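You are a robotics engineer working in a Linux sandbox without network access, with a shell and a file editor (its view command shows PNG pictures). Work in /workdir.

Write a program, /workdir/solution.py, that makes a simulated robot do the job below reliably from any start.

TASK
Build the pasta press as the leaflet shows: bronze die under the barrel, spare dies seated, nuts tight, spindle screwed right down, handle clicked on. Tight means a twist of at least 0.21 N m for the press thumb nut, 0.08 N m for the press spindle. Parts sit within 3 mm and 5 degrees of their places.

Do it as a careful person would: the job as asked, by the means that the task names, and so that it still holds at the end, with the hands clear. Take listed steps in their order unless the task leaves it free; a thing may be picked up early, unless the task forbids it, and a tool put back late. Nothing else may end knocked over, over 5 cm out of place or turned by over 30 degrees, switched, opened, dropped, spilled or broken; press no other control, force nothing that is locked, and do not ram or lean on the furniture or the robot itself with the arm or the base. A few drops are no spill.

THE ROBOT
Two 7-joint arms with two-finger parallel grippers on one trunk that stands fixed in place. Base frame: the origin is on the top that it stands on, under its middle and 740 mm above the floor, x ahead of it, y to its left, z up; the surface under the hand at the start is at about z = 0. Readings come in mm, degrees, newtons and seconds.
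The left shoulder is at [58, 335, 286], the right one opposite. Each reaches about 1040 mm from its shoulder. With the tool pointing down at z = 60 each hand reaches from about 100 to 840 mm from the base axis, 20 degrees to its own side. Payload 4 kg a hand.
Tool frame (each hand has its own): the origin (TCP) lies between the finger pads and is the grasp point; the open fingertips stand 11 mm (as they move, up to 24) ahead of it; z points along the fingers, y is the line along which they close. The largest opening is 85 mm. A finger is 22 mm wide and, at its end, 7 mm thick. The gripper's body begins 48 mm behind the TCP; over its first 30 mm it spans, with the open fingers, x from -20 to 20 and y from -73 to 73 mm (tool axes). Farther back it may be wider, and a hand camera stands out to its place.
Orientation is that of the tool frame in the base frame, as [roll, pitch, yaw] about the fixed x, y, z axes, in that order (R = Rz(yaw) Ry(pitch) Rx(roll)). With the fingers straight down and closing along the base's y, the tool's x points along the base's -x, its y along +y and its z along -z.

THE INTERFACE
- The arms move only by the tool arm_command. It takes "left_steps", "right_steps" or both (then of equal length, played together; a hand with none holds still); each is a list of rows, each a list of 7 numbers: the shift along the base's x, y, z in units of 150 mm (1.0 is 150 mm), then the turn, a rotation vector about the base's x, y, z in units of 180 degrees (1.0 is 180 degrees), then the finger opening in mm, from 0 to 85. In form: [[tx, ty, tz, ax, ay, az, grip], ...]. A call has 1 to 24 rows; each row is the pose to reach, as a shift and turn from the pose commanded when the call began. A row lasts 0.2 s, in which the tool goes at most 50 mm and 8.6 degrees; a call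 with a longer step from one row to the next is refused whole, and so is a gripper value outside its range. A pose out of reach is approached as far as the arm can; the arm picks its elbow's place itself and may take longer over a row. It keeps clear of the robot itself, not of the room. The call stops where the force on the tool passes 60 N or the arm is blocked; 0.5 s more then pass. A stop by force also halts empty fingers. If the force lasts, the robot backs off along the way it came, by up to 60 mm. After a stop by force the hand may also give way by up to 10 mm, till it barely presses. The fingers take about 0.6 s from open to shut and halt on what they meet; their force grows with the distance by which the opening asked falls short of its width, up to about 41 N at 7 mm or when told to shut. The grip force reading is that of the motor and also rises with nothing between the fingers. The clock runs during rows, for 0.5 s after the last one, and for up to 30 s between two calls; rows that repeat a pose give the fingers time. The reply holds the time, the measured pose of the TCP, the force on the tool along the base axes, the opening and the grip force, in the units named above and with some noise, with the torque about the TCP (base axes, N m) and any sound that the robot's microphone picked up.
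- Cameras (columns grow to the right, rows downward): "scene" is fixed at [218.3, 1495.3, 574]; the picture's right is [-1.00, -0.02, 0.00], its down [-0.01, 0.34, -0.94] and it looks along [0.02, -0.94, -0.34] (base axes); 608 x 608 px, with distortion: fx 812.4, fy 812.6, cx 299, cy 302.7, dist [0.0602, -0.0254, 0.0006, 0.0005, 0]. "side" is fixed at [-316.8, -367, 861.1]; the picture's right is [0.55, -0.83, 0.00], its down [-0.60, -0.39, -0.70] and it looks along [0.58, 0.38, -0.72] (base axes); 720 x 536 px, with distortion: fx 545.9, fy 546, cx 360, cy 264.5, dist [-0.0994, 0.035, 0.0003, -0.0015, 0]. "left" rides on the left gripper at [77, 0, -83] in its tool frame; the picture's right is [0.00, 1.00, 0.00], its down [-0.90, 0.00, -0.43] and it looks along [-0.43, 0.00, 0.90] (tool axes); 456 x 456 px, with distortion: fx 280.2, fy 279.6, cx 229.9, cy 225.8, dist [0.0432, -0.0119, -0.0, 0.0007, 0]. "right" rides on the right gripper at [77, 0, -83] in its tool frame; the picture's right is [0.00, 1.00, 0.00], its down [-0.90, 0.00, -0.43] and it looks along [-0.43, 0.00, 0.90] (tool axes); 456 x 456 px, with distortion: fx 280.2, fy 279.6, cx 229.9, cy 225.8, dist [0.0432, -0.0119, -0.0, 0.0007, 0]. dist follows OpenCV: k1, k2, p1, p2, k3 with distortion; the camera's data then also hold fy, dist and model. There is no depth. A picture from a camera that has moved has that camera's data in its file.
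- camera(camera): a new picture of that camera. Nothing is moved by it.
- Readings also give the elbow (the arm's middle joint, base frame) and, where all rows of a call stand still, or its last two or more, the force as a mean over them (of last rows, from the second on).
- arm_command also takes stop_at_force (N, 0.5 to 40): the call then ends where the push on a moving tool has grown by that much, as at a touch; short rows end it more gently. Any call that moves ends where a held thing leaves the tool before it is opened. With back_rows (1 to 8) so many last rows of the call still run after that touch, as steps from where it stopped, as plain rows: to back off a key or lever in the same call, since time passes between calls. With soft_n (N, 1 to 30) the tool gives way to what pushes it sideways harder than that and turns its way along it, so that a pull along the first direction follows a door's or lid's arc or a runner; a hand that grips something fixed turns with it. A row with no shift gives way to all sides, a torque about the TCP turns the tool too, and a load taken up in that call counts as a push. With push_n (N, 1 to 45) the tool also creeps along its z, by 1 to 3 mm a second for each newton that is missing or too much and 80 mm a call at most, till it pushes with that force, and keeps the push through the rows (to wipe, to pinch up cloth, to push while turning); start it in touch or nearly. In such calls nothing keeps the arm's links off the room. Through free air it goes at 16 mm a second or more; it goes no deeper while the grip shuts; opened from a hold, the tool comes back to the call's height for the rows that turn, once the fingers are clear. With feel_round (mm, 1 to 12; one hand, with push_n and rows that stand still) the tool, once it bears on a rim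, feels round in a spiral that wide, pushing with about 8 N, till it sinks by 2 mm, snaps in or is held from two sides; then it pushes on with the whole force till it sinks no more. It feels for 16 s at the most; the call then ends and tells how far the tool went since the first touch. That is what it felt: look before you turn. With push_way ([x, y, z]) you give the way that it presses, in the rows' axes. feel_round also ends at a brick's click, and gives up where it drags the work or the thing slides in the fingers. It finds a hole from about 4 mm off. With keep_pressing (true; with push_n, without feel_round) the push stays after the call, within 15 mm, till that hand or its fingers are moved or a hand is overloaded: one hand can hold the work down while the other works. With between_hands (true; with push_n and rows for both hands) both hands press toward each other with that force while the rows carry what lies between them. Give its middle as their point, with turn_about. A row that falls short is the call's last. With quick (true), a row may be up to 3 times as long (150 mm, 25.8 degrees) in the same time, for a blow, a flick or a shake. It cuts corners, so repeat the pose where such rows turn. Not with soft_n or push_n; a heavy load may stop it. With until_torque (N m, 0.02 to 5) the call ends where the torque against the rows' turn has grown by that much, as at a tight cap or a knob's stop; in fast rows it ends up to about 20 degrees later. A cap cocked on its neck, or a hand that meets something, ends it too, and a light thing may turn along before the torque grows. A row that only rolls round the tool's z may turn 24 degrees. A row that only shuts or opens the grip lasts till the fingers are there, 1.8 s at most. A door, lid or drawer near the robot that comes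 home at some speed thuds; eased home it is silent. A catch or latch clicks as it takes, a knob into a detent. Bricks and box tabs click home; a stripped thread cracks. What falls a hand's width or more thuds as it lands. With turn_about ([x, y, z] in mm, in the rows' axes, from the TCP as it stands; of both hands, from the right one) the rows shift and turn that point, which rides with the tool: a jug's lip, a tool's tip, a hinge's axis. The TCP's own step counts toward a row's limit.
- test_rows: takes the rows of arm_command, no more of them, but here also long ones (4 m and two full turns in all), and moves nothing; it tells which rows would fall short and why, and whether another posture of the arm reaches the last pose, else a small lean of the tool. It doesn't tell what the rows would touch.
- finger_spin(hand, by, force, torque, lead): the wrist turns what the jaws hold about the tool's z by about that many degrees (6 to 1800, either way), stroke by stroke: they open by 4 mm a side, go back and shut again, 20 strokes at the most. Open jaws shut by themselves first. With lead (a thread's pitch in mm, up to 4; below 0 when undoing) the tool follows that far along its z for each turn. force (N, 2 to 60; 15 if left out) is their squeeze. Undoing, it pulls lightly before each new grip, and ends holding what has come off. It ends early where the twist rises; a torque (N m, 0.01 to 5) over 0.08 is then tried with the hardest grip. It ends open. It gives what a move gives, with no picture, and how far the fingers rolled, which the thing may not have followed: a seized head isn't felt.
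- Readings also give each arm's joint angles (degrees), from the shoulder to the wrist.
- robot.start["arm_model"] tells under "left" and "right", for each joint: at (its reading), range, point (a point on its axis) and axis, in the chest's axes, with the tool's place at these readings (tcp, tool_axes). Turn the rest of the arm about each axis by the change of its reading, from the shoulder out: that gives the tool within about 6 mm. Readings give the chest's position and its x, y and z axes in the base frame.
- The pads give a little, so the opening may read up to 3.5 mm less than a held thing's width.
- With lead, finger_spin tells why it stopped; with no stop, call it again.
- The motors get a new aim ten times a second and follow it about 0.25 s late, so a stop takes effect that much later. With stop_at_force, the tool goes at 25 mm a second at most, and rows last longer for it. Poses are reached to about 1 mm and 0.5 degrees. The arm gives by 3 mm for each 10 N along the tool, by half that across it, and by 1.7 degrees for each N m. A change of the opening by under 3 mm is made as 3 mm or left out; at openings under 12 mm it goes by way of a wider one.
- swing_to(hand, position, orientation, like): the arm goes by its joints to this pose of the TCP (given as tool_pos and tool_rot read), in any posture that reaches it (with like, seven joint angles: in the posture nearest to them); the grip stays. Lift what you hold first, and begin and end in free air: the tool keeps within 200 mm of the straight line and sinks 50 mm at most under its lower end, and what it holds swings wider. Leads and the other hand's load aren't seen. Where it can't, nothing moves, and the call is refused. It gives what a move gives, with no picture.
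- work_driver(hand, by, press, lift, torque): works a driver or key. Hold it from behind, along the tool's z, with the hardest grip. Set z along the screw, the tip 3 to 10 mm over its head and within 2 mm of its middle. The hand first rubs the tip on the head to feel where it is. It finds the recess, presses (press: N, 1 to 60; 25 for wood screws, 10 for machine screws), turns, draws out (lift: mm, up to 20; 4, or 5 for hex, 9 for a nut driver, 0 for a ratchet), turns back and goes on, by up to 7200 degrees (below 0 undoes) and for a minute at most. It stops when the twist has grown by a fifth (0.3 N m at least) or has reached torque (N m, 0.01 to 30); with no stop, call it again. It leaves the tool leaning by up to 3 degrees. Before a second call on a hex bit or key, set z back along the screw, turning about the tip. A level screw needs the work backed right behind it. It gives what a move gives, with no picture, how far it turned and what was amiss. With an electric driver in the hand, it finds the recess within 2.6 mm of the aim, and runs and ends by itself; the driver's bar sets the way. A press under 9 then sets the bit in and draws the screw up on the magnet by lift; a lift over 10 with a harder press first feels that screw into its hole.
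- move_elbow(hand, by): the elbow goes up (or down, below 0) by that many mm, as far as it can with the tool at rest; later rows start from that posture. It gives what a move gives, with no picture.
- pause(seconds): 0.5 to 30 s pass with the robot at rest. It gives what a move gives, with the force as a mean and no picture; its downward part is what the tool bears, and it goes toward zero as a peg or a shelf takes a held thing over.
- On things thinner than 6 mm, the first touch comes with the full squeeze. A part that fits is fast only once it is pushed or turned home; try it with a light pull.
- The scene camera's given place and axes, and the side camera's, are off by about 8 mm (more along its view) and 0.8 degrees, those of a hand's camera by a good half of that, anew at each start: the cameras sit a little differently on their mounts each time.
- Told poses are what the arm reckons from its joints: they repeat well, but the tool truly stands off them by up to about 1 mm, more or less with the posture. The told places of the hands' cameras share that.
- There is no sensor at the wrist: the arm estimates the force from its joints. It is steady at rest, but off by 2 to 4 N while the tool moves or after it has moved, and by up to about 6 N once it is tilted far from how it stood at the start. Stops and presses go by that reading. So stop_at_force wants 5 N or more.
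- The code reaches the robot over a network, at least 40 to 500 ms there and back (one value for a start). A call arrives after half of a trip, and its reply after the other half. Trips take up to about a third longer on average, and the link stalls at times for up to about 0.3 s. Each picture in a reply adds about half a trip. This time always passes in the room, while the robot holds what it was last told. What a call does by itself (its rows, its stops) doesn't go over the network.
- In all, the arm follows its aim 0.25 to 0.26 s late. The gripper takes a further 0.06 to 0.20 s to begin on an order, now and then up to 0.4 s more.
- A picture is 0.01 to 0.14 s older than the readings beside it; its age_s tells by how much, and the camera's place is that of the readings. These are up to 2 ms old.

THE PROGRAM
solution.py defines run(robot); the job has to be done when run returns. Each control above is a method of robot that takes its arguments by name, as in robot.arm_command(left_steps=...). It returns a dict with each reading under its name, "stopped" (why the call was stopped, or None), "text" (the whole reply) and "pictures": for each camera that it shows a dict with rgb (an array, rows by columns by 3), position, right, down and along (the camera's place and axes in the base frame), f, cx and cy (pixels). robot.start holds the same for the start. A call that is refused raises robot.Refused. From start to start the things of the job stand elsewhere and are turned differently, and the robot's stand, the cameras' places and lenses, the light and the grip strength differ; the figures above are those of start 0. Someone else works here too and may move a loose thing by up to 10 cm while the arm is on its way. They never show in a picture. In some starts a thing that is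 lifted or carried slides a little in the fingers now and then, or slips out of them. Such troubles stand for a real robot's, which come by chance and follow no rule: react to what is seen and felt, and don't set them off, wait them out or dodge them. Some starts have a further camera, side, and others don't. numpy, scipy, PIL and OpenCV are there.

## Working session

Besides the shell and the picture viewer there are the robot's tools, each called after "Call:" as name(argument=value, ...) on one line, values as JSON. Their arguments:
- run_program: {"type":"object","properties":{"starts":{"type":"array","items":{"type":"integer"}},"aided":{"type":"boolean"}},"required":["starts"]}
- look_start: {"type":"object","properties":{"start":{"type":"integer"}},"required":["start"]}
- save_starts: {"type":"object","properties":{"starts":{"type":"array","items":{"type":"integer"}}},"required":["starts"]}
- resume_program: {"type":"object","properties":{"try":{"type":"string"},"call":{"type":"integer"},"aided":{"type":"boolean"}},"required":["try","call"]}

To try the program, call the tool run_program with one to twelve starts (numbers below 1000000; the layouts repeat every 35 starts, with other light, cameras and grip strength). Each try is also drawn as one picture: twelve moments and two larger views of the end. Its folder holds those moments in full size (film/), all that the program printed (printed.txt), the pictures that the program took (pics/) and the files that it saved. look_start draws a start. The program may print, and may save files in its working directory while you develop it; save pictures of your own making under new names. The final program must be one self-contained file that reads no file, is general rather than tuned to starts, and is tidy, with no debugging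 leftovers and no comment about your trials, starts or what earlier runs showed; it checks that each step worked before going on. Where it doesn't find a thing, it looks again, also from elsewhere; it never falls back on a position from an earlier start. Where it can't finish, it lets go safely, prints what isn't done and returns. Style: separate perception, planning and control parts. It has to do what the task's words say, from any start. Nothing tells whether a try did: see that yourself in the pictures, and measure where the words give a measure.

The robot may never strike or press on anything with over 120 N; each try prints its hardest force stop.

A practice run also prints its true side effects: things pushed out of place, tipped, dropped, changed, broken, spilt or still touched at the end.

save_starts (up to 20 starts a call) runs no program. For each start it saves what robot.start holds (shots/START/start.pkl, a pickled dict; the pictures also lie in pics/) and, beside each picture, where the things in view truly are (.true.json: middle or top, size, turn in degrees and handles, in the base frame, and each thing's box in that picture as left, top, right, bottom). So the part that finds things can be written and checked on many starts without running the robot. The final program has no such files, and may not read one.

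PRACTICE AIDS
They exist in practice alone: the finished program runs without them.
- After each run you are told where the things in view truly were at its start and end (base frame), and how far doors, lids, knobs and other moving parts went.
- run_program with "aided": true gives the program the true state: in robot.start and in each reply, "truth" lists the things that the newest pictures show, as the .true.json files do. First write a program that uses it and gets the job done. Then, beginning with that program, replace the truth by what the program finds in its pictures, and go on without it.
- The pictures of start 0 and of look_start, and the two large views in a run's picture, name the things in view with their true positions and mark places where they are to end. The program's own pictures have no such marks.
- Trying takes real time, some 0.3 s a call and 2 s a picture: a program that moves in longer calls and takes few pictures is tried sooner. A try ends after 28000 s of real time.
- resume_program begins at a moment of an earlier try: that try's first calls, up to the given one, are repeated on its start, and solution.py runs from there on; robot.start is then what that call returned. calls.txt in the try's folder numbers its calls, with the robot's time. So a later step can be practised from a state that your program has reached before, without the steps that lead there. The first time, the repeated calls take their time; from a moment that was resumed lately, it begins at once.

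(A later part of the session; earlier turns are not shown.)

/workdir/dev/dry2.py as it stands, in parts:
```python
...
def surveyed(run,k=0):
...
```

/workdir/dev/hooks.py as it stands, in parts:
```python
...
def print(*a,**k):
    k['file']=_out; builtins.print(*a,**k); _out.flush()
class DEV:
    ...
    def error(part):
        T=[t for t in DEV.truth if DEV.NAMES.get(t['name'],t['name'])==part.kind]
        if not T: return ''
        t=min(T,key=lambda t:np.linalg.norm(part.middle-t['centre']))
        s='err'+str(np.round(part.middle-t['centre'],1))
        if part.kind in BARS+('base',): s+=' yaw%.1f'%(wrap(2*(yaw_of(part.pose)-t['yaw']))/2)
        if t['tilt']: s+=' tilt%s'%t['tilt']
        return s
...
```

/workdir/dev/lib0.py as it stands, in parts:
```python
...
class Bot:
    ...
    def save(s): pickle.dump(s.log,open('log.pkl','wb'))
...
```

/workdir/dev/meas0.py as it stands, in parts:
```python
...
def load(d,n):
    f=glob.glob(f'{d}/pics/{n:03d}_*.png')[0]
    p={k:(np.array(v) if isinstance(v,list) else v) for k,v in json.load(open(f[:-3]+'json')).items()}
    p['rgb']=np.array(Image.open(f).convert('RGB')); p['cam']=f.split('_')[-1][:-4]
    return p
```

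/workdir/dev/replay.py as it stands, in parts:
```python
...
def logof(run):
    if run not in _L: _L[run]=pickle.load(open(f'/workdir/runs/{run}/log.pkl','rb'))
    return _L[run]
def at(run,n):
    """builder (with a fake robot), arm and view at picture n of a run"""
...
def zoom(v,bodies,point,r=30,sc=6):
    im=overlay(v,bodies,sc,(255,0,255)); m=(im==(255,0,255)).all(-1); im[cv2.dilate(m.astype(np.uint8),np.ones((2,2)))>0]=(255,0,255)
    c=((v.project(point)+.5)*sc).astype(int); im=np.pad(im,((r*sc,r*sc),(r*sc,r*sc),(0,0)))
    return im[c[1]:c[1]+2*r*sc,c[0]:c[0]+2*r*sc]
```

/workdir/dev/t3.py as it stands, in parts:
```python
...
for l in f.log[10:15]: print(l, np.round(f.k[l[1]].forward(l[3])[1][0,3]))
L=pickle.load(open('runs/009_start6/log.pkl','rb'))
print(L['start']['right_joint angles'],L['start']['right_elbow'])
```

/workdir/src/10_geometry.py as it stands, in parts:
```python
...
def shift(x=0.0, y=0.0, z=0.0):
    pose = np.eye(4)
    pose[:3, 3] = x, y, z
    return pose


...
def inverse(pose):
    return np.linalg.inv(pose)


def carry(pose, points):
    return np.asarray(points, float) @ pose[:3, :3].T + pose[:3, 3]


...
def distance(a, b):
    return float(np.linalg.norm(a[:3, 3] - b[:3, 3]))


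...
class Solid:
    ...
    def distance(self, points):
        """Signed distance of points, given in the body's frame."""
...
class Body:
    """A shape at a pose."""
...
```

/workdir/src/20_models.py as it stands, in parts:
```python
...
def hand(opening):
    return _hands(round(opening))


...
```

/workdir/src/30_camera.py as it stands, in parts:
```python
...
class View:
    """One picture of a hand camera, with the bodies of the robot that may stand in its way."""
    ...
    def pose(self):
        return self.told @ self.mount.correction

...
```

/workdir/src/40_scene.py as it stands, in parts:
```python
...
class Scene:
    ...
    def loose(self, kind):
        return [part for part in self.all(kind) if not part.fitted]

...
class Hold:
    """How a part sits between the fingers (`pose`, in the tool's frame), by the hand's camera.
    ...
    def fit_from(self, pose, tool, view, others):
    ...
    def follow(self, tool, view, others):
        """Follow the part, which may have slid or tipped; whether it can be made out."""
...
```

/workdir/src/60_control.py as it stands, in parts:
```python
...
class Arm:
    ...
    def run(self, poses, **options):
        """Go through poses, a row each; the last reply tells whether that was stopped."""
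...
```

Call:
run_program(starts=[59,100,101,102,103,104,105,106])

```text
start 59: the program ran to its end; ended at 683 s after 295 calls; force stops 0; side effects: none; picture: runs/030_start59/film.png
truly, at the start (base frame, mm): pasta press base middle [272.0, 84.0, 110.0], turned -86.0 degrees; catch dish middle [513.0, 406.0, 12.0], turned 84.0 degrees; white die middle [202.0, -136.0, 8.0], turned 145.0 degrees; red die middle [150.0, -267.0, 8.0], turned 162.0 degrees; short press column middle [503.0, -168.0, 31.0], turned 112.0 degrees; long press column middle [385.0, -182.0, 60.0], turned -90.0 degrees; short press column middle [552.0, -272.0, 31.0], turned 60.0 degrees; long press column middle [385.0, -237.0, 60.0], turned -90.0 degrees; die plate middle [311.0, 340.0, 6.0], turned -122.0 degrees; bronze die middle [63.0, -169.0, 8.0], turned 22.0 degrees; press barrel middle [309.0, 522.0, 32.0], turned 0.0 degrees; press piston middle [391.0, -5.0, 38.0], turned -89.0 degrees; press bridge middle [93.0, 164.0, 11.0], turned -106.0 degrees; press thumb nut middle [278.0, -61.0, 8.0], turned -150.0 degrees; press thumb nut middle [279.0, -222.0, 8.0], turned -177.0 degrees; press spindle middle [304.0, -319.0, 12.0], turned -38.0 degrees
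truly, at the end (base frame, mm): pasta press base middle [272.0, 84.0, 110.0], turned -86.0 degrees; catch dish middle [297.0, 86.0, 28.0], turned -85.0 degrees; white die middle [227.0, 129.0, 24.0], turned -150.0 degrees; red die middle [235.0, 34.0, 24.0], turned 78.0 degrees; short press column middle [417.0, 361.0, 10.0], turned 135.0 degrees; long press column middle [385.0, -182.0, 60.0], turned -90.0 degrees; short press column middle [552.0, -272.0, 31.0], turned 60.0 degrees; long press column middle [385.0, -237.0, 60.0], turned -90.0 degrees; die plate middle [311.0, 340.0, 6.0], turned -122.0 degrees; bronze die middle [63.0, -169.0, 8.0], turned 22.0 degrees; press barrel middle [309.0, 522.0, 32.0], turned 0.0 degrees; press piston middle [391.0, -5.0, 38.0], turned -89.0 degrees; press bridge middle [93.0, 164.0, 11.0], turned -106.0 degrees; press thumb nut middle [278.0, -61.0, 8.0], turned -150.0 degrees; press thumb nut middle [279.0, -222.0, 8.0], turned -177.0 degrees; press spindle middle [304.0, -319.0, 12.0], turned -38.0 degrees
short column: the short column doesn't go in
short column: the short column met something on its way down to the table
short column: the short column met something on its way down to the table
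short column: the short column met something on its way down to the table
short column: the short column met something on its way down to the table
short column: the short column met something on its way down to the table
short column: the short column met something on its way down to the table
short column: the short column met something on its way down to the table
short column: the short column met something on its way down to the table
short column: the short column met something on its way down to the table
Stopped: the short column could not be fitted
The left hand is not put away: the left arm finds no way to its rest
Not done: short column, short column, die plate, bronze die, barrel, piston, long column, long column, bridge, nut, nut, spindle, handle

start 100: the program ran to its end; ended at 1878 s after 882 calls; force stops 0; side effects: none; picture: runs/030_start100/film.png
truly, at the start (base frame, mm): pasta press base middle [312.0, 183.0, 110.0], turned -84.0 degrees; catch dish middle [375.0, 431.0, 12.0], turned -44.0 degrees; white die middle [224.0, -86.0, 8.0], turned -18.0 degrees; red die middle [155.0, -238.0, 8.0], turned -18.0 degrees; short press column middle [305.0, -278.0, 31.0], turned -134.0 degrees; long press column middle [435.0, -132.0, 60.0], turned -90.0 degrees; short press column middle [618.0, -245.0, 31.0], turned -35.0 degrees; long press column middle [435.0, -187.0, 60.0], turned -90.0 degrees; die plate middle [207.0, 442.0, 6.0], turned 126.0 degrees; bronze die middle [155.0, -148.0, 8.0], turned -121.0 degrees; press barrel middle [404.0, 546.0, 32.0], turned -5.0 degrees; press piston middle [516.0, -206.0, 38.0], turned 174.0 degrees; press bridge middle [144.0, 88.0, 11.0], turned 66.0 degrees; press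 thumb nut middle [267.0, 3.0, 8.0], turned 33.0 degrees; press thumb nut middle [280.0, -184.0, 8.0], turned 97.0 degrees; press spindle middle [312.0, -355.0, 12.0], turned 93.0 degrees
truly, at the end (base frame, mm): pasta press base middle [312.0, 183.0, 110.0], turned -84.0 degrees; catch dish middle [337.0, 186.0, 28.0], turned -84.0 degrees; white die middle [266.0, 227.0, 24.0], turned 6.0 degrees; red die middle [277.0, 131.0, 24.0], turned 158.0 degrees; short press column middle [345.0, 114.0, 47.0], turned 38.0 degrees; long press column middle [345.0, 114.0, 140.0], turned -53.0 degrees; short press column middle [329.0, 258.0, 47.0], turned -163.0 degrees; long press column middle [328.0, 258.0, 140.0], turned -51.0 degrees; die plate middle [337.0, 187.0, 84.0], turned -83.0 degrees; bronze die middle [337.0, 187.0, 92.0], turned -55.0 degrees; press barrel middle [337.0, 187.0, 122.0], turned -43.0 degrees; press piston middle [337.0, 187.0, 137.0], turned -134.0 degrees; press bridge middle [337.0, 187.0, 201.0], turned 96.0 degrees; press thumb nut middle [329.0, 258.0, 209.0], turned 123.0 degrees; press thumb nut middle [345.0, 115.0, 209.0], turned 17.0 degrees; press spindle middle [337.0, 187.0, 223.0], turned -66.0 degrees
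The pasta press is built.

start 101: the program ran to its end; ended at 2092 s after 860 calls; force stops 0; side effects: none; picture: runs/030_start101/film.png
truly, at the start (base frame, mm): pasta press base middle [369.0, 43.0, 110.0], turned -82.0 degrees; catch dish middle [317.0, 228.0, 12.0], turned -29.0 degrees; white die middle [233.0, -85.0, 8.0], turned 118.0 degrees; red die middle [192.0, -371.0, 8.0], turned -7.0 degrees; short press column middle [600.0, -113.0, 31.0], turned -178.0 degrees; long press column middle [435.0, -232.0, 60.0], turned -90.0 degrees; short press column middle [228.0, -175.0, 31.0], turned -49.0 degrees; long press column middle [435.0, -287.0, 60.0], turned -90.0 degrees; die plate middle [107.0, 83.0, 6.0], turned -84.0 degrees; bronze die middle [85.0, -90.0, 8.0], turned 95.0 degrees; press barrel middle [222.0, 391.0, 32.0], turned -159.0 degrees; press piston middle [547.0, -313.0, 38.0], turned -179.0 degrees; press bridge middle [406.0, 401.0, 11.0], turned 92.0 degrees; press thumb nut middle [355.0, -125.0, 8.0], turned 106.0 degrees; press thumb nut middle [352.0, -184.0, 8.0], turned -77.0 degrees; press spindle middle [350.0, -482.0, 12.0], turned -108.0 degrees
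truly, at the end (base frame, mm): pasta press base middle [369.0, 43.0, 110.0], turned -82.0 degrees; catch dish middle [394.0, 48.0, 28.0], turned -82.0 degrees; white die middle [320.0, 85.0, 24.0], turned 88.0 degrees; red die middle [334.0, -10.0, 24.0], turned -164.0 degrees; short press column middle [403.0, -25.0, 47.0], turned 27.0 degrees; long press column middle [383.0, 118.0, 140.0], turned -139.0 degrees; short press column middle [383.0, 118.0, 47.0], turned 63.0 degrees; long press column middle [403.0, -24.0, 140.0], turned 117.0 degrees; die plate middle [393.0, 48.0, 84.0], turned -82.0 degrees; bronze die middle [393.0, 48.0, 92.0], turned -107.0 degrees; press barrel middle [393.0, 48.0, 122.0], turned 134.0 degrees; press piston middle [394.0, 48.0, 137.0], turned -126.0 degrees; press bridge middle [394.0, 47.0, 201.0], turned -82.0 degrees; press thumb nut middle [404.0, -25.0, 209.0], turned -132.0 degrees; press thumb nut middle [383.0, 118.0, 209.0], turned 56.0 degrees; press spindle middle [394.0, 47.0, 223.0], turned 58.0 degrees
The pasta press is built.

start 102: the program ran to its end; ended at 2143 s after 934 calls; force stops 0; side effects: none; picture: runs/030_start102/film.png
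truly, at the start (base frame, mm): pasta press base middle [344.0, -43.0, 110.0], turned -87.0 degrees; catch dish middle [447.0, 313.0, 12.0], turned 114.0 degrees; white die middle [157.0, -244.0, 8.0], turned 117.0 degrees; red die middle [319.0, -496.0, 8.0], turned 149.0 degrees; short press column middle [220.0, -126.0, 31.0], turned -9.0 degrees; long press column middle [435.0, -329.0, 60.0], turned -87.0 degrees; short press column middle [270.0, -362.0, 31.0], turned 76.0 degrees; long press column middle [438.0, -384.0, 60.0], turned -87.0 degrees; die plate middle [139.0, 126.0, 6.0], turned -22.0 degrees; bronze die middle [191.0, -351.0, 8.0], turned 159.0 degrees; press barrel middle [296.0, 333.0, 32.0], turned -69.0 degrees; press piston middle [516.0, -226.0, 38.0], turned 67.0 degrees; press bridge middle [410.0, 163.0, 11.0], turned 1.0 degrees; press thumb nut middle [254.0, -260.0, 8.0], turned -30.0 degrees; press thumb nut middle [331.0, -233.0, 8.0], turned 125.0 degrees; press spindle middle [563.0, -402.0, 12.0], turned -9.0 degrees
truly, at the end (base frame, mm): pasta press base middle [345.0, -43.0, 110.0], turned -87.0 degrees; catch dish middle [370.0, -43.0, 28.0], turned -87.0 degrees; white die middle [302.0, 3.0, 24.0], turned -179.0 degrees; red die middle [306.0, -94.0, 24.0], turned -134.0 degrees; short press column middle [373.0, -114.0, 47.0], turned -156.0 degrees; short press column middle [366.0, 30.0, 47.0], turned -113.0 degrees; long press column middle [366.0, 30.0, 140.0], turned -12.0 degrees; die plate middle [369.0, -42.0, 84.0], turned -87.0 degrees; bronze die middle [369.0, -42.0, 92.0], turned 147.0 degrees; press barrel middle [369.0, -43.0, 122.0], turned -96.0 degrees; press piston middle [370.0, -42.0, 137.0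], turned 100.0 degrees; press bridge middle [369.0, -42.0, 201.0], turned -87.0 degrees; press thumb nut middle [373.0, -114.0, 209.0], turned 56.0 degrees; press thumb nut middle [366.0, 30.0, 209.0], turned -161.0 degrees; press spindle middle [369.0, -42.0, 223.0], turned -149.0 degrees; press handle middle [369.0, -42.0, 273.0], turned -88.0 degrees
bronze die: the bronze die is not where it was
long column: the long column is not where it was
The pasta press is built.

start 103: the program ran to its end; ended at 1741 s after 827 calls; force stops 0; side effects: none; picture: runs/030_start103/film.png
truly, at the start (base frame, mm): pasta press base middle [208.0, 174.0, 110.0], turned -175.0 degrees; catch dish middle [622.0, 392.0, 12.0], turned 61.0 degrees; white die middle [245.0, -1.0, 8.0], turned -61.0 degrees; red die middle [214.0, -118.0, 8.0], turned -93.0 degrees; short press column middle [510.0, 7.0, 31.0], turned 114.0 degrees; long press column middle [433.0, -117.0, 60.0], turned -91.0 degrees; short press column middle [151.0, -21.0, 31.0], turned 142.0 degrees; long press column middle [432.0, -172.0, 60.0], turned -91.0 degrees; die plate middle [269.0, 408.0, 6.0], turned 100.0 degrees; bronze die middle [271.0, -213.0, 8.0], turned 27.0 degrees; press barrel middle [382.0, 501.0, 32.0], turned 3.0 degrees; press piston middle [238.0, -311.0, 38.0], turned 18.0 degrees; press bridge middle [363.0, 342.0, 11.0], turned -87.0 degrees; press thumb nut middle [341.0, 35.0, 8.0], turned -58.0 degrees; press thumb nut middle [273.0, -74.0, 8.0], turned -49.0 degrees; press spindle middle [530.0, -263.0, 12.0], turned 78.0 degrees
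truly, at the end (base frame, mm): pasta press base middle [208.0, 174.0, 110.0], turned -175.0 degrees; catch dish middle [210.0, 149.0, 28.0], turned 5.0 degrees; white die middle [252.0, 218.0, 24.0], turned 20.0 degrees; red die middle [156.0, 212.0, 24.0], turned 151.0 degrees; short press column middle [138.0, 144.0, 47.0], turned -32.0 degrees; long press column middle [138.0, 143.0, 140.0], turned -161.0 degrees; short press column middle [282.0, 155.0, 47.0], turned -139.0 degrees; long press column middle [281.0, 155.0, 140.0], turned -115.0 degrees; die plate middle [210.0, 149.0, 84.0], turned -175.0 degrees; bronze die middle [210.0, 149.0, 92.0], turned -28.0 degrees; press barrel middle [209.0, 148.0, 122.0], turned -97.0 degrees; press piston middle [209.0, 148.0, 137.0], turned -140.0 degrees; press bridge middle [209.0, 150.0, 201.0], turned -175.0 degrees; press thumb nut middle [282.0, 155.0, 209.0], turned 15.0 degrees; press thumb nut middle [138.0, 144.0, 209.0], turned 162.0 degrees; press spindle middle [209.0, 150.0, 223.0], turned -87.0 degrees
The pasta press is built.

start 104: the program ran to its end; ended at 2059 s after 902 calls; force stops 0; side effects: none; picture: runs/030_start104/film.png
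truly, at the start (base frame, mm): pasta press base middle [282.0, -12.0, 110.0], turned -90.0 degrees; catch dish middle [378.0, 231.0, 12.0], turned 79.0 degrees; white die middle [154.0, -219.0, 8.0], turned -97.0 degrees; red die middle [275.0, -325.0, 8.0], turned 28.0 degrees; short press column middle [328.0, -367.0, 31.0], turned 98.0 degrees; long press column middle [401.0, -274.0, 60.0], turned -89.0 degrees; short press column middle [509.0, -313.0, 31.0], turned -87.0 degrees; long press column middle [402.0, -329.0, 60.0], turned -89.0 degrees; die plate middle [115.0, 178.0, 6.0], turned 118.0 degrees; bronze die middle [236.0, -228.0, 8.0], turned -34.0 degrees; press barrel middle [293.0, 356.0, 32.0], turned -13.0 degrees; press piston middle [478.0, -233.0, 38.0], turned -22.0 degrees; press bridge middle [247.0, 218.0, 11.0], turned -75.0 degrees; press thumb nut middle [295.0, -177.0, 8.0], turned -103.0 degrees; press thumb nut middle [208.0, -159.0, 8.0], turned 143.0 degrees; press spindle middle [411.0, -503.0, 12.0], turned -74.0 degrees
truly, at the end (base frame, mm): pasta press base middle [282.0, -12.0, 110.0], turned -90.0 degrees; catch dish middle [307.0, -11.0, 28.0], turned -89.0 degrees; white die middle [241.0, 36.0, 24.0], turned 9.0 degrees; red die middle [241.0, -60.0, 24.0], turned -123.0 degrees; short press column middle [308.0, 60.0, 47.0], turned 98.0 degrees; long press column middle [307.0, 60.0, 140.0], turned 137.0 degrees; short press column middle [307.0, -83.0, 47.0], turned 105.0 degrees; long press column middle [307.0, -83.0, 140.0], turned -59.0 degrees; die plate middle [307.0, -12.0, 84.0], turned -90.0 degrees; bronze die middle [307.0, -12.0, 92.0], turned -2.0 degrees; press barrel middle [307.0, -12.0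, 122.0], turned -120.0 degrees; press piston middle [308.0, -12.0, 137.0], turned 8.0 degrees; press bridge middle [307.0, -13.0, 201.0], turned 90.0 degrees; press thumb nut middle [307.0, -84.0, 209.0], turned -79.0 degrees; press thumb nut middle [307.0, 60.0, 209.0], turned 2.0 degrees; press spindle middle [307.0, -13.0, 223.0], turned 155.0 degrees
bronze die: the bronze die has slipped out of the fingers
barrel: the barrel is not where it was
The pasta press is built.

start 105: the program ran to its end; ended at 1843 s after 840 calls; force stops 0; side effects: none; picture: runs/030_start105/film.png
truly, at the start (base frame, mm): pasta press base middle [279.0, 236.0, 110.0], turned 12.0 degrees; catch dish middle [451.0, 554.0, 12.0], turned -158.0 degrees; white die middle [172.0, 53.0, 8.0], turned 157.0 degrees; red die middle [276.0, -182.0, 8.0], turned 151.0 degrees; short press column middle [357.0, -165.0, 31.0], turned -69.0 degrees; long press column middle [435.0, -132.0, 60.0], turned -90.0 degrees; short press column middle [501.0, -102.0, 31.0], turned 87.0 degrees; long press column middle [435.0, -187.0, 60.0], turned -90.0 degrees; die plate middle [336.0, 416.0, 6.0], turned -145.0 degrees; bronze die middle [86.0, -100.0, 8.0], turned -117.0 degrees; press barrel middle [158.0, 520.0, 32.0], turned 127.0 degrees; press piston middle [630.0, -215.0, 38.0], turned 50.0 degrees; press bridge middle [510.0, 393.0, 11.0], turned -83.0 degrees; press thumb nut middle [254.0, -12.0, 8.0], turned -3.0 degrees; press thumb nut middle [342.0, -101.0, 8.0], turned -179.0 degrees; press spindle middle [435.0, -244.0, 52.0], turned -90.0 degrees
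truly, at the end (base frame, mm): pasta press base middle [279.0, 236.0, 110.0], turned 12.0 degrees; catch dish middle [273.0, 260.0, 28.0], turned 12.0 degrees; white die middle [240.0, 185.0, 24.0], turned 109.0 degrees; red die middle [334.0, 206.0, 24.0], turned 150.0 degrees; short press column middle [344.0, 274.0, 47.0], turned 124.0 degrees; long press column middle [344.0, 275.0, 140.0], turned -48.0 degrees; short press column middle [203.0, 246.0, 47.0], turned -5.0 degrees; long press column middle [203.0, 246.0, 140.0], turned 164.0 degrees; die plate middle [274.0, 260.0, 84.0], turned -168.0 degrees; bronze die middle [275.0, 260.0, 92.0], turned -15.0 degrees; press barrel middle [275.0, 260.0, 122.0], turned 49.0 degrees; press piston middle [275.0, 260.0, 137.0], turned -43.0 degrees; press bridge middle [274.0, 260.0, 201.0], turned -168.0 degrees; press thumb nut middle [344.0, 275.0, 209.0], turned 14.0 degrees; press thumb nut middle [203.0, 245.0, 209.0], turned -162.0 degrees; press spindle middle [274.0, 260.0, 223.0], turned 118.0 degrees
The pasta press is built.

start 106: the program ran to its end; ended at 2042 s after 880 calls; force stops 0; side effects: none; picture: runs/030_start106/film.png
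truly, at the start (base frame, mm): pasta press base middle [303.0, 150.0, 110.0], turned -1.0 degrees; catch dish middle [484.0, 466.0, 12.0], turned 102.0 degrees; white die middle [78.0, 46.0, 8.0], turned 103.0 degrees; red die middle [296.0, -208.0, 8.0], turned 170.0 degrees; short press column middle [248.0, 52.0, 31.0], turned -101.0 degrees; long press column middle [495.0, -149.0, 60.0], turned -90.0 degrees; short press column middle [199.0, 32.0, 31.0], turned -17.0 degrees; long press column middle [496.0, -204.0, 60.0], turned -90.0 degrees; die plate middle [301.0, 480.0, 6.0], turned -104.0 degrees; bronze die middle [189.0, -118.0, 8.0], turned 158.0 degrees; press barrel middle [183.0, 466.0, 32.0], turned -107.0 degrees; press piston middle [369.0, -199.0, 38.0], turned 130.0 degrees; press bridge middle [410.0, 318.0, 11.0], turned -9.0 degrees; press thumb nut middle [414.0, 30.0, 8.0], turned -68.0 degrees; press thumb nut middle [356.0, -36.0, 8.0], turned -98.0 degrees; press spindle middle [341.0, -327.0, 12.0], turned 30.0 degrees
truly, at the end (base frame, mm): pasta press base middle [303.0, 150.0, 110.0], turned -1.0 degrees; catch dish middle [303.0, 175.0, 28.0], turned -1.0 degrees; white die middle [253.0, 110.0, 24.0], turned 178.0 degrees; red die middle [349.0, 108.0, 24.0], turned -23.0 degrees; short press column middle [376.0, 174.0, 47.0], turned -162.0 degrees; long press column middle [231.0, 177.0, 140.0], turned -74.0 degrees; short press column middle [231.0, 176.0, 47.0], turned -33.0 degrees; long press column middle [375.0, 174.0, 140.0], turned 121.0 degrees; die plate middle [303.0, 175.0, 84.0], turned 179.0 degrees; bronze die middle [302.0, 175.0, 92.0], turned -143.0 degrees; press barrel middle [302.0, 174.0, 122.0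], turned 172.0 degrees; press piston middle [302.0, 174.0, 137.0], turned 158.0 degrees; press bridge middle [304.0, 175.0, 201.0], turned -1.0 degrees; press thumb nut middle [231.0, 177.0, 209.0], turned -91.0 degrees; press thumb nut middle [375.0, 174.0, 209.0], turned 60.0 degrees; press spindle middle [304.0, 175.0, 223.0], turned -106.0 degrees
barrel: the barrel has slipped out of the fingers
The pasta press is built.
```

View /workdir/runs/030_start102/film.png

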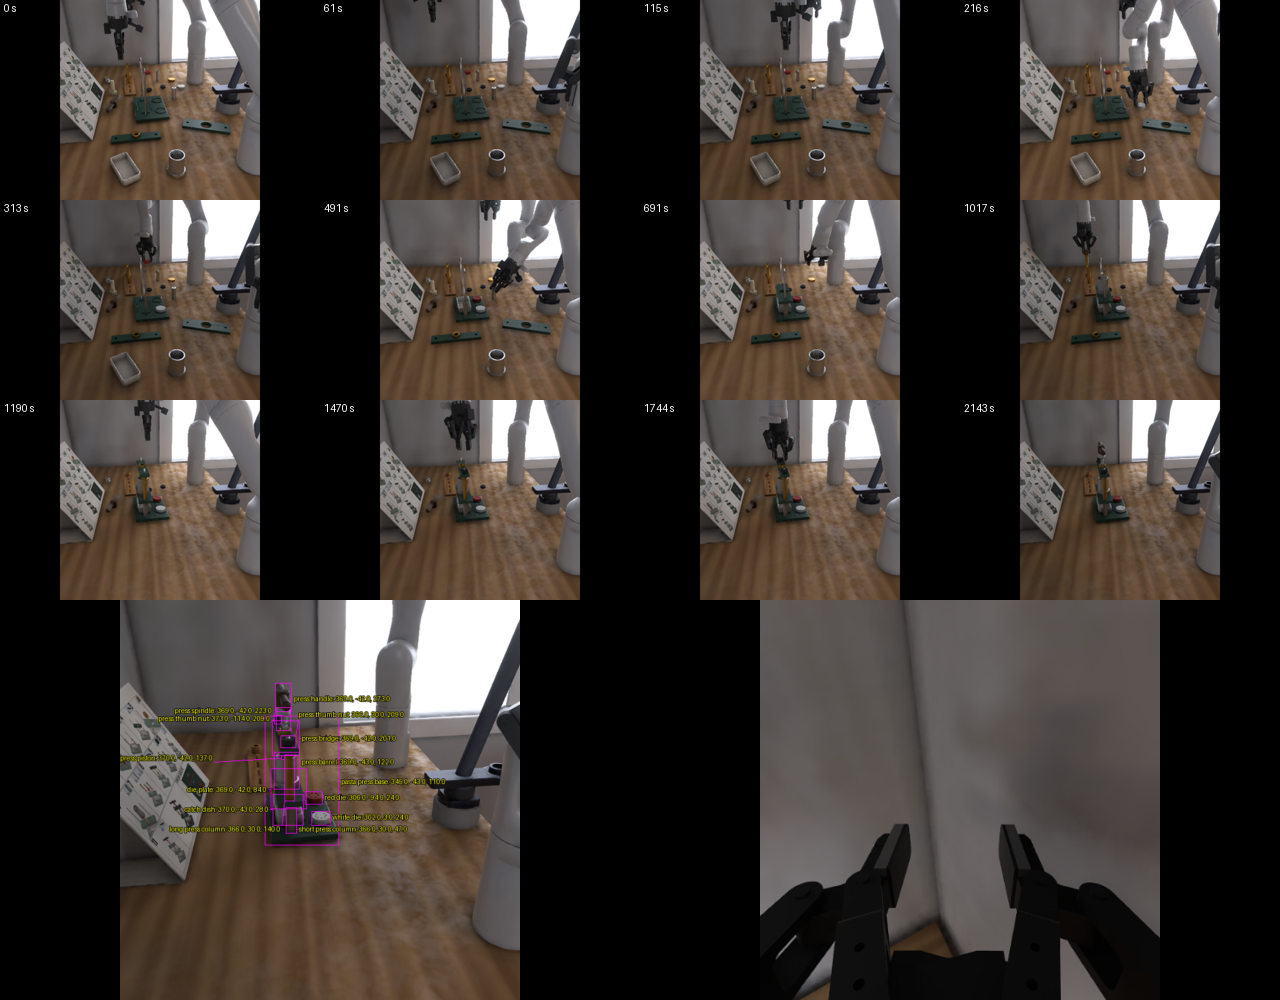

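```bash
cd /workdir; cp -r src /tmp/src_030; cp solution.py /tmp/solution_030.py; cat dev/pics.py; ls runs/030_start59/pics | grep png | tr '\n' ' '; sed -n 165,235p runs/030_start59/calls.txt | cut -c1-140
```

```text
import sys,glob,numpy as np
from PIL import Image,ImageDraw
run=sys.argv[1]; lo,hi=int(sys.argv[2]),int(sys.argv[3]); n=int(sys.argv[4]); S=int(sys.argv[5])
fs=sorted([f for f in glob.glob(f'/workdir/runs/{run}/pics/*.png') if lo<=int(f.split('/')[-1].split('_')[0])<=hi],key=lambda f:int(f.split('/')[-1].split('_')[0]))
W=Image.new('RGB',(n*S,S*((len(fs)+n-1)//n)))
for i,f in enumerate(fs):
    im=Image.open(f).convert('RGB').resize((S,S)); ImageDraw.Draw(im).text((3,3),f.split('/')[-1],fill=(255,255,0)); W.paste(im,(i%n*S,i//n*S))
W.save('/workdir/view/a.png')
000_left.png 000_right.png 000_scene.png 000_side.png 007_left.png 011_left.png 015_left.png 019_left.png 024_right.png 028_right.png 032_right.png 035_right.png 039_right.png 043_right.png 047_right.png 051_right.png 057_left.png 061_left.png 065_left.png 069_left.png 079_left.png 087_left.png 094_left.png 101_left.png 113_left.png 123_left.png 133_left.png 147_left.png 158_left.png 166_left.png 179_left.png 187_left.png 197_left.png 204_left.png 213_left.png 221_left.png 231_left.png 237_left.png 253_left.png 165 390.4 s pause
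166 390.7 s camera
167 393.0 s arm_command
168 395.4 s swing_to
169 409.1 s swing_to
170 412.3 s arm_command
171 413.7 s pause
172 414.0 s camera
173 415.7 s arm_command
174 416.7 s arm_command
175 417.7 s arm_command
176 418.6 s arm_command
177 421.7 s arm_command
178 423.0 s arm_command
179 424.6 s arm_command
180 426.1 s pause
181 426.4 s camera
182 430.4 s arm_command
183 434.3 s arm_command
184 437.9 s swing_to
185 439.8 s swing_to
186 440.9 s arm_command
187 442.1 s pause
188 442.4 s camera
189 443.6 s arm_command
190 446.9 s arm_command
191 447.9 s arm_command
192 448.9 s arm_command
193 449.8 s arm_command
194 450.9 s arm_command
195 452.8 s arm_command
196 454.1 s arm_command
197 455.4 s pause
198 455.7 s camera
199 457.9 s arm_command
200 461.3 s swing_to
201 462.3 s arm_command
202 463.6 s pause
203 463.9 s camera
204 465.6 s arm_command
205 466.5 s arm_command
206 467.5 s arm_command
207 468.6 s arm_command
208 474.2 s arm_command
209 479.7 s arm_command
210 481.0 s arm_command
211 487.5 s arm_command
212 488.7 s arm_command
213 489.9 s arm_command
214 494.5 s arm_command
215 495.7 s swing_to
216 496.7 s arm_command
217 498.0 s pause
218 498.4 s camera
219 500.1 s arm_command
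220 501.0 s arm_command
221 502.0 s arm_command
222 503.0 s arm_command
223 508.6 s arm_command
224 514.1 s arm_command
225 515.5 s arm_command
226 532.8 s arm_command
227 534.1 s arm_command
228 535.2 s arm_command
229 541.5 s arm_command
230 542.6 s arm_command
231 543.9 s arm_command
232 548.5 s arm_command
233 551.0 s swing_to
234 552.0 s arm_command
235 555.5 s arm_command
```

```bash
cd /workdir && python3 dev/pics.py 030_start59 190 260 4 400; cp view/a.png view/b.png; ls runs/030_start102/pics | grep png | tail -22 | tr '\n' ' '; python3 - <<'E'
import glob
from PIL import Image
fs=sorted(glob.glob('/workdir/runs/030_start102/pics/*.png'),key=lambda f:int(f.split('/')[-1].split('_')[0]))[-26:-18]
W=Image.new('RGB',(1400,700))
for i,f in enumerate(fs): W.paste(Image.open(f).resize((350,350)),(i%4*350,i//4*350))
W.save('/workdir/view/a.png')
E
```

```text
606_right.png 618_right.png 629_left.png 639_left.png 645_left.png 657_left.png 663_left.png 738_left.png 748_left.png 753_left.png 762_left.png 768_left.png 844_left.png 854_left.png 860_left.png 869_left.png 876_left.png 946_left.png 956_left.png 962_left.png 971_left.png 977_left.png 
```

View /workdir/view/b.png

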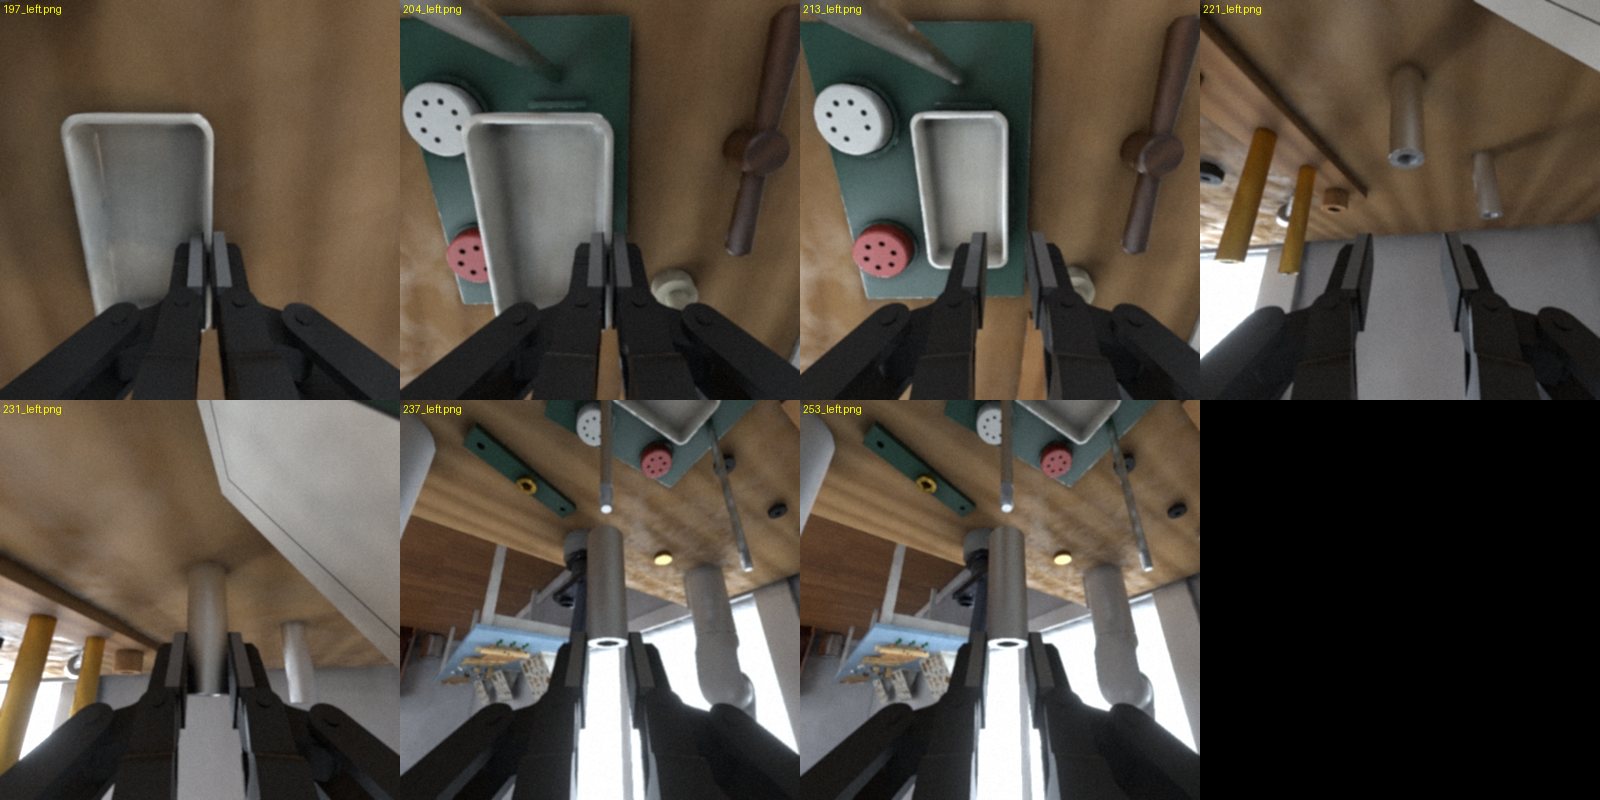

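View /workdir/view/a.png

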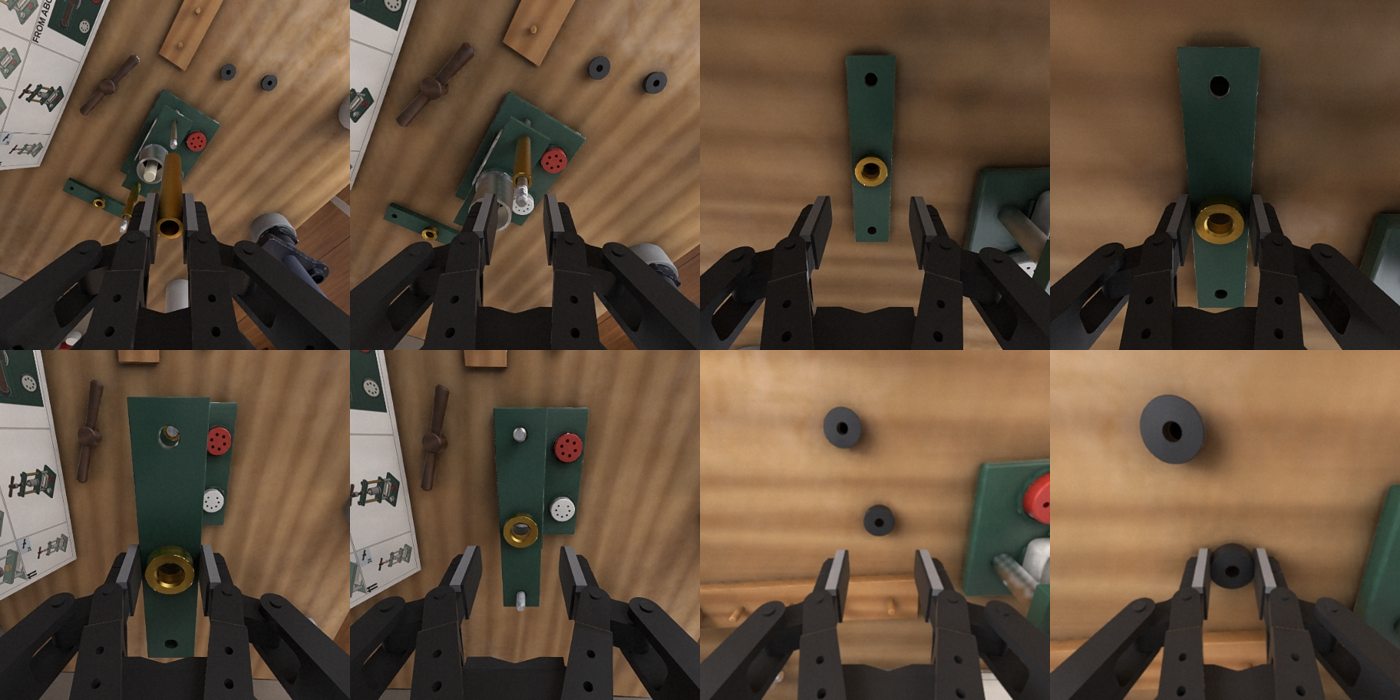

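```bash
cd /workdir && ls -la runs/*/log.pkl | awk '{print $5/1e6, $9}' | awk '$1>15{printf "%s:%d ", $2, $1}' | sed 's#runs/##g; s#/log.pkl##g'; echo; grep -h "SLID" runs/*/dev.txt runs/*/printed.txt | cut -c1-150 | tail -40; cat runs/030_start59/pics/231_left.json | head -c 600; df -h /workdir | tail -1
```

```text
008_start0:22 013_start0:31 013_start3:31 013_start7:24 014_start7:24 021_start0:22 024_start0:31 
    held 0.79 of 0.77 [-1.2 -0.2  1.2] [ 0.  -1.5  0. ] SLID err[-0.6  1.  -1.3]
    held 0.51 of 0.56 [0.7 0.9 1.2] [ 0.   0.6 -0. ] SLID 
    held 0.19 search 0.43 of 0.32 [ 0.3  0.7 27.1] [ 0.  -1.6  0.5] SLID 
    held 0.75 of 0.79 [-0.5  0.2  1.3] [-0.  -0.8  0. ] SLID err[ 0.7 -1.6  0.1] tilt90
    held 0.56 of 0.49 [-0.7  0.1  1.3] [ 0.  -0.3 -0.2] SLID err[-1.8 -1.1 -0.7] yaw0.5 tilt90
    held 0.56 of 0.42 [ 0.3 -0.3  0.6] [ 0.   2.3 -0.3] SLID 
    held 0.71 of 0.62 [-0.1  0.   1.3] [-0.  -0.1  0.5] SLID err[-0.4  1.   0.3] yaw-0.6 tilt90
    held 0.43 search 0.68 of 0.73 [-2.7  0.8  1.6] [ 0.  1. -0.] SLID err[ 2.8 -1.3  1.8] yaw-1.3 tilt93
    held 0.77 of 0.73 [ 1.1  0.2 -1.9] [ 0.   5.7 -0. ] SLID err[-0.5  0.3  1.9] tilt1
    held 0.68 of 0.5 [0.9 0.  1.4] [0.  4.4 0. ] SLID err[-2.4  2.6 -2.5] tilt1
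    held 0.7 of 0.67 [-0.7 -0.3  0.9] [ 0.  -0.3 -0. ] SLID err[ 0.3 -0.4 -0. ]
    held 0.86 of 0.86 [-2.5 -0.4  1.5] [ 0.  -4.2 -0. ] SLID err[ 1.4 -1.1 -4.6] tilt14
    held 0.53 of 0.63 [ 1.  -0.2 -1. ] [-0.  -0.6  0. ] SLID err[ 0.9 -0.6  1.3]
    held 0.66 of 0.6 [ 0.3 -0.  -1.2] [-0. -1.  0.] SLID err[ 0.4 -1.7  1. ] tilt1
    held 0.9 of 0.65 [ 1.6 -0.1  0.8] [ 0.   1.3 -0.1] SLID err[-0.1  0.2 -0.1]
    held 0.83 of 0.6 [ 1.4 -0.1 -1.7] [-0.   4.8  0. ] SLID err[-1.  -0.5  1.9]
    held 0.36 search 0.51 of 0.49 [10.6 -0.8 16.4] [ 0.1 -3.1  0.1] SLID err[ 1.1 -0.6  0.6] tilt1
    held 0.52 of 0.49 [-1.1 -0.4  0.6] [ 0.  -0.9  0. ] SLID err[-0.3 -0.6  1.3] tilt3
    held 0.67 of 0.55 [0.4 0.3 3. ] [-0.   4.3  0.3] SLID err[-0.5 -0.5  0.2] yaw-0.1 tilt5
    held 0.66 search 0.66 of 0.93 [-2.9  0.2  3. ] [ 0.  -2.4  0. ] SLID err[-1.6  1.1 -2.7]
    held 0.69 of 0.83 [ 0.3 -0.   4.4] [-0.   1.2  0. ] SLID err[ 0.5 -0.6  1.1]
    held 0.79 of 0.49 [-0.6  0.3  0.6] [ 0.   7.1 -0.1] SLID err[ 1.4  0.8 -2.6] tilt7
    held 0.75 of 0.59 [0.5 0.  1.2] [ 0.   5.1 -0. ] SLID err[-1.4 -3.  -1.6]
    held 0.74 of 0.75 [ 0.1  0.1 -0.7] [-0.  4.  0.] SLID err[-0.2  0.   1.1]
    held 0.82 of 0.55 [ 0.3 -0.3 -1. ] [-0.  5.  0.] SLID err[0.4 0.1 0.9]
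    held 0.76 of 0.48 [-1.1  0.6  1.8] [ 0.  -1.4 -0. ] SLID err[ 0.1 -0.1 -2. ]
    held 0.67 of 0.7 [ 2.1 -0.   0.1] [ 0.   1.  -0.1] SLID err[-0.4  0.4 -0.4]
    held 0.6 of 0.65 [ 0.1 -0.6 -0.9] [ 0.   2.2 -0. ] SLID err[ 0.6 -0.1  1.4] tilt1
    held 0.66 of 0.58 [ 1.7  0.3 -2.1] [-0.   4.6  0. ] SLID err[-0.2  0.1  1.6]
    held 0.63 of 0.74 [ 0.2  0.7 -1.4] [-0.   4.6 -0. ] SLID err[-0.2 -1.1  1.2]
    held 0.63 of 0.68 [ 0.4  0.1 -0.1] [-0.   2.5 -0. ] SLID err[ 0.7  1.5 -0.6]
    held 0.7 of 0.81 [ 1.8  0.1 -1.5] [0.  0.2 0. ] SLID err[ 1.  -0.2 -0.2]
    held 0.73 of 0.76 [ 0.9 -0.2  3.3] [-0.   4.   0.2] SLID err[-0.3  0.5 -0.5] yaw-0.2 tilt4
    held 0.69 of 0.68 [ 0.3 -0.5  1.3] [ 0.   0.1 -0.2] SLID err[-0.5  0.3 -1.1] yaw-0.2 tilt1
    held 0.69 of 0.65 [-0.5 -0.5  1.7] [-0.  -1.2  0. ] SLID err[ 0.8  0.6 -2.2]
    held 0.43 of 0.36 [ 1.2  0.2 -0.6] [0.  2.3 0. ] SLID err[-15.5  -6.3   0.5] tilt2
    held 0.75 of 0.43 [-0.   0.   0.1] [-0.   3.8 -0. ] SLID err[-0.1  0.8  0.3]
    held 0.86 of 0.83 [ 1.3 -0.1 -0.4] [ 0.   0.7 -0.1] SLID err[-0.1  1.9  1.2]
    held 0.66 of 0.75 [ 1.5 -0.  -0.3] [ 0.   0.7 -0.1] SLID err[-0.5  0.2  0.4] tilt1
    held 0.55 of 0.58 [-0.9  1.1  0.6] [ 0.  -0.1 -0. ] SLID err[ 0.1  0.2 -1.3] tilt1
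{"position": [534.4, -51.8, 72.3], "right": [0.9653, -0.2613, -0.0021], "down": [-0.1071, -0.403, 0.909], "along": [-0.2383, -0.8771, -0.4169], "f": 280.2, "cx": 229.9, "cy": 225.8, "fy": 279.6, "dist": [0.0432, -0.0119, -0.0, 0.0007, 0], "model": "radial", "age_s": 0.111}/dev/vda        252G  2.6G   79G   4% /
```

```bash
cd /workdir && cat > dev/t30.py <<'E'
# the slid column of 030_start59, from the saved pictures
exec(open('/workdir/dev/dry2.py').read().split("if __name__")[0])
import json
b=surveyed('028_start59'); arm=b.crew.left; S=pickle.load(open('/workdir/runs/028_start59/state00.pkl','rb'))
arm.mount.correction,arm.mount.wood=S['left'][:2]
def pv(n,gap=18):
    f=f'/workdir/dev/keep/{n}_left'; P=json.load(open(f+'.json')); P['rgb']=np.array(Image.open(f+'.png').convert('RGB'))
    v=View(P,arm.mount,[]); tool=v.told@inverse(arm.camera); v.robot=[Body(hand(gap).fingers,tool)]; return v,tool
v0,t0=pv(231); v1,t1=pv(237); v2,t2=pv(253)
part=min(b.scene.loose('short column'),key=lambda p:np.linalg.norm(p.middle-[503,-168,31]))
if __name__=='__main__':
    h=Hold(part,t0,v0,b.scene.parts); p0=h.pose; ims=[zoom(v0,[Body(part.shape,t0@p0)],carry(t0@p0,[0,0,35]),100,2)]
    for v,t in ((v1,t1),(v2,t2)):
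        h.pose=p0; t_=time.time(); h.follow(t,v,b.scene.parts); print(time.time()-t_); ims.append(zoom(v,[Body(part.shape,t@h.pose)],carry(t@p0,[0,0,35]),100,2))
    for d in range(-30,13,3):
        q,s=h.fit_from(p0@h.error@shift(z=d),t1,v1,b.scene.parts); print(d,round(q,2),(inverse(p0)@s)[:3,3].round(1))
    Image.fromarray(np.hstack(ims)).save('/workdir/view/a.png')
E
mkdir -p dev/keep; cp runs/030_start59/pics/2{31,37,53}_left.* dev/keep/; python3 dev/t30.py
```

```text
    hold 0.42 [-0.2 -0.1  0.2] bias [ 0.4 -0.  -0.1] [0.  2.5 0. ] 
    held 0.48 of 0.42 [ 3.  -0.4 -0.6] [-0.   0.8 -0. ] SLID 
0.03393888473510742
    held 0.48 of 0.42 [ 3.8  0.1 -0.3] [0.  0.9 0. ] SLID 
0.031159639358520508
-30 0.34 [ -3.2   0.3 -30.1]
-27 0.49 [ -4.2   0.6 -24.6]
-24 0.72 [ -2.    0.1 -22. ]
-21 0.72 [ -2.    0.1 -22. ]
-18 0.53 [ -3.9   0.5 -20.5]
-15 0.39 [ -3.1   0.3 -17.1]
-12 0.35 [ -3.1   0.3 -12.9]
-9 0.34 [ -3.4   0.4 -10. ]
-6 0.35 [-3.3  0.4 -8.5]
-3 0.38 [-3.   0.4 -4.4]
0 0.48 [-3.1  0.4 -1.7]
3 0.48 [-3.2  0.5  1. ]
6 0.46 [-3.1  0.5  4.5]
9 0.47 [-3.2  0.5  7.5]
12 0.45 [-3.3  0.6  9.8]
```

```bash
cd /workdir && cat > dev/t31.py <<'E'
# landscape of hold fits along the slide, for all held pictures of runs
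exec(open('/workdir/dev/replay.py').read())
import io,contextlib
def one(run):
    out=[]
    for e in logof(run)['log']:
        if e.get('held') is None or e.get('hold') is None: continue
        b,arm,v=at(run,e['n']); h=arm.hold; ex=h.pose@h.error; tool=arm.pose
        R=[]
        for d in [0]+list(range(-30,31,5)):
            q,s=h.fit_from(ex@shift(z=d),tool,v,b.scene.parts); R.append((q,distance(s,ex),(inverse(ex)@s)[2,3]))
        far=max([r for r in R if abs(r[2]-R[0][2])>4],key=lambda r:r[0])
        print(run[:3]+run[9:],e['n'],h.part.kind,'q0 %.2f here %.2f (%.1f) rival %.2f (%.0f) margin %.2f'%(h.quality,R[0][0],R[0][1],far[0],far[2],R[0][0]-far[0]),flush=True)
if __name__=='__main__':
    from multiprocessing import Pool
    with Pool(2) as P: P.map(one,sys.argv[1:],1)
E
python3 dev/t31.py 013_start0 013_start3 013_start7 014_start7 021_start0 024_start0 > /tmp/a.out 2>&1; wc -l /tmp/a.out; awk '{print $NF, $0}' /tmp/a.out | sort -n | head -20 | cut -d' ' -f2-
```

```text
37 /tmp/a.out
0130 26 dish q0 0.65 here 0.57 (1.4) rival 0.57 (-5) margin -0.01
0133 26 dish q0 0.65 here 0.61 (0.3) rival 0.62 (6) margin -0.01
0137 27 dish q0 0.65 here 0.69 (0.8) rival 0.69 (5) margin -0.01
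0147 26 dish q0 0.65 here 0.68 (0.9) rival 0.68 (5) margin -0.00
0147 27 dish q0 0.65 here 0.69 (0.6) rival 0.68 (5) margin 0.01
0133 27 dish q0 0.65 here 0.66 (0.4) rival 0.64 (6) margin 0.02
0137 26 dish q0 0.65 here 0.72 (0.8) rival 0.70 (5) margin 0.02
0130 23 red die q0 0.65 here 0.57 (3.9) rival 0.54 (-14) margin 0.03
0130 27 dish q0 0.65 here 0.46 (0.6) rival 0.39 (8) margin 0.07
0147 23 red die q0 0.65 here 0.67 (3.1) rival 0.59 (-14) margin 0.08
0240 39 handle q0 0.40 here 0.34 (1.2) rival 0.25 (21) margin 0.08
0133 19 white die q0 0.65 here 0.71 (3.3) rival 0.63 (-13) margin 0.09
0137 23 red die q0 0.65 here 0.69 (3.3) rival 0.60 (-10) margin 0.09
0133 23 red die q0 0.65 here 0.71 (2.0) rival 0.61 (-12) margin 0.11
0240 21 nut q0 0.79 here 0.36 (2.2) rival 0.25 (-19) margin 0.11
0130 19 white die q0 0.65 here 0.67 (0.7) rival 0.54 (-14) margin 0.12
0240 37 handle q0 0.40 here 0.56 (0.7) rival 0.38 (-5) margin 0.18
0240 42 bridge q0 0.49 here 0.56 (1.4) rival 0.36 (4) margin 0.21
0137 19 white die q0 0.65 here 0.76 (1.5) rival 0.53 (-19) margin 0.23
0137 22 red die q0 0.65 here 0.65 (2.1) rival 0.42 (3) margin 0.23
```

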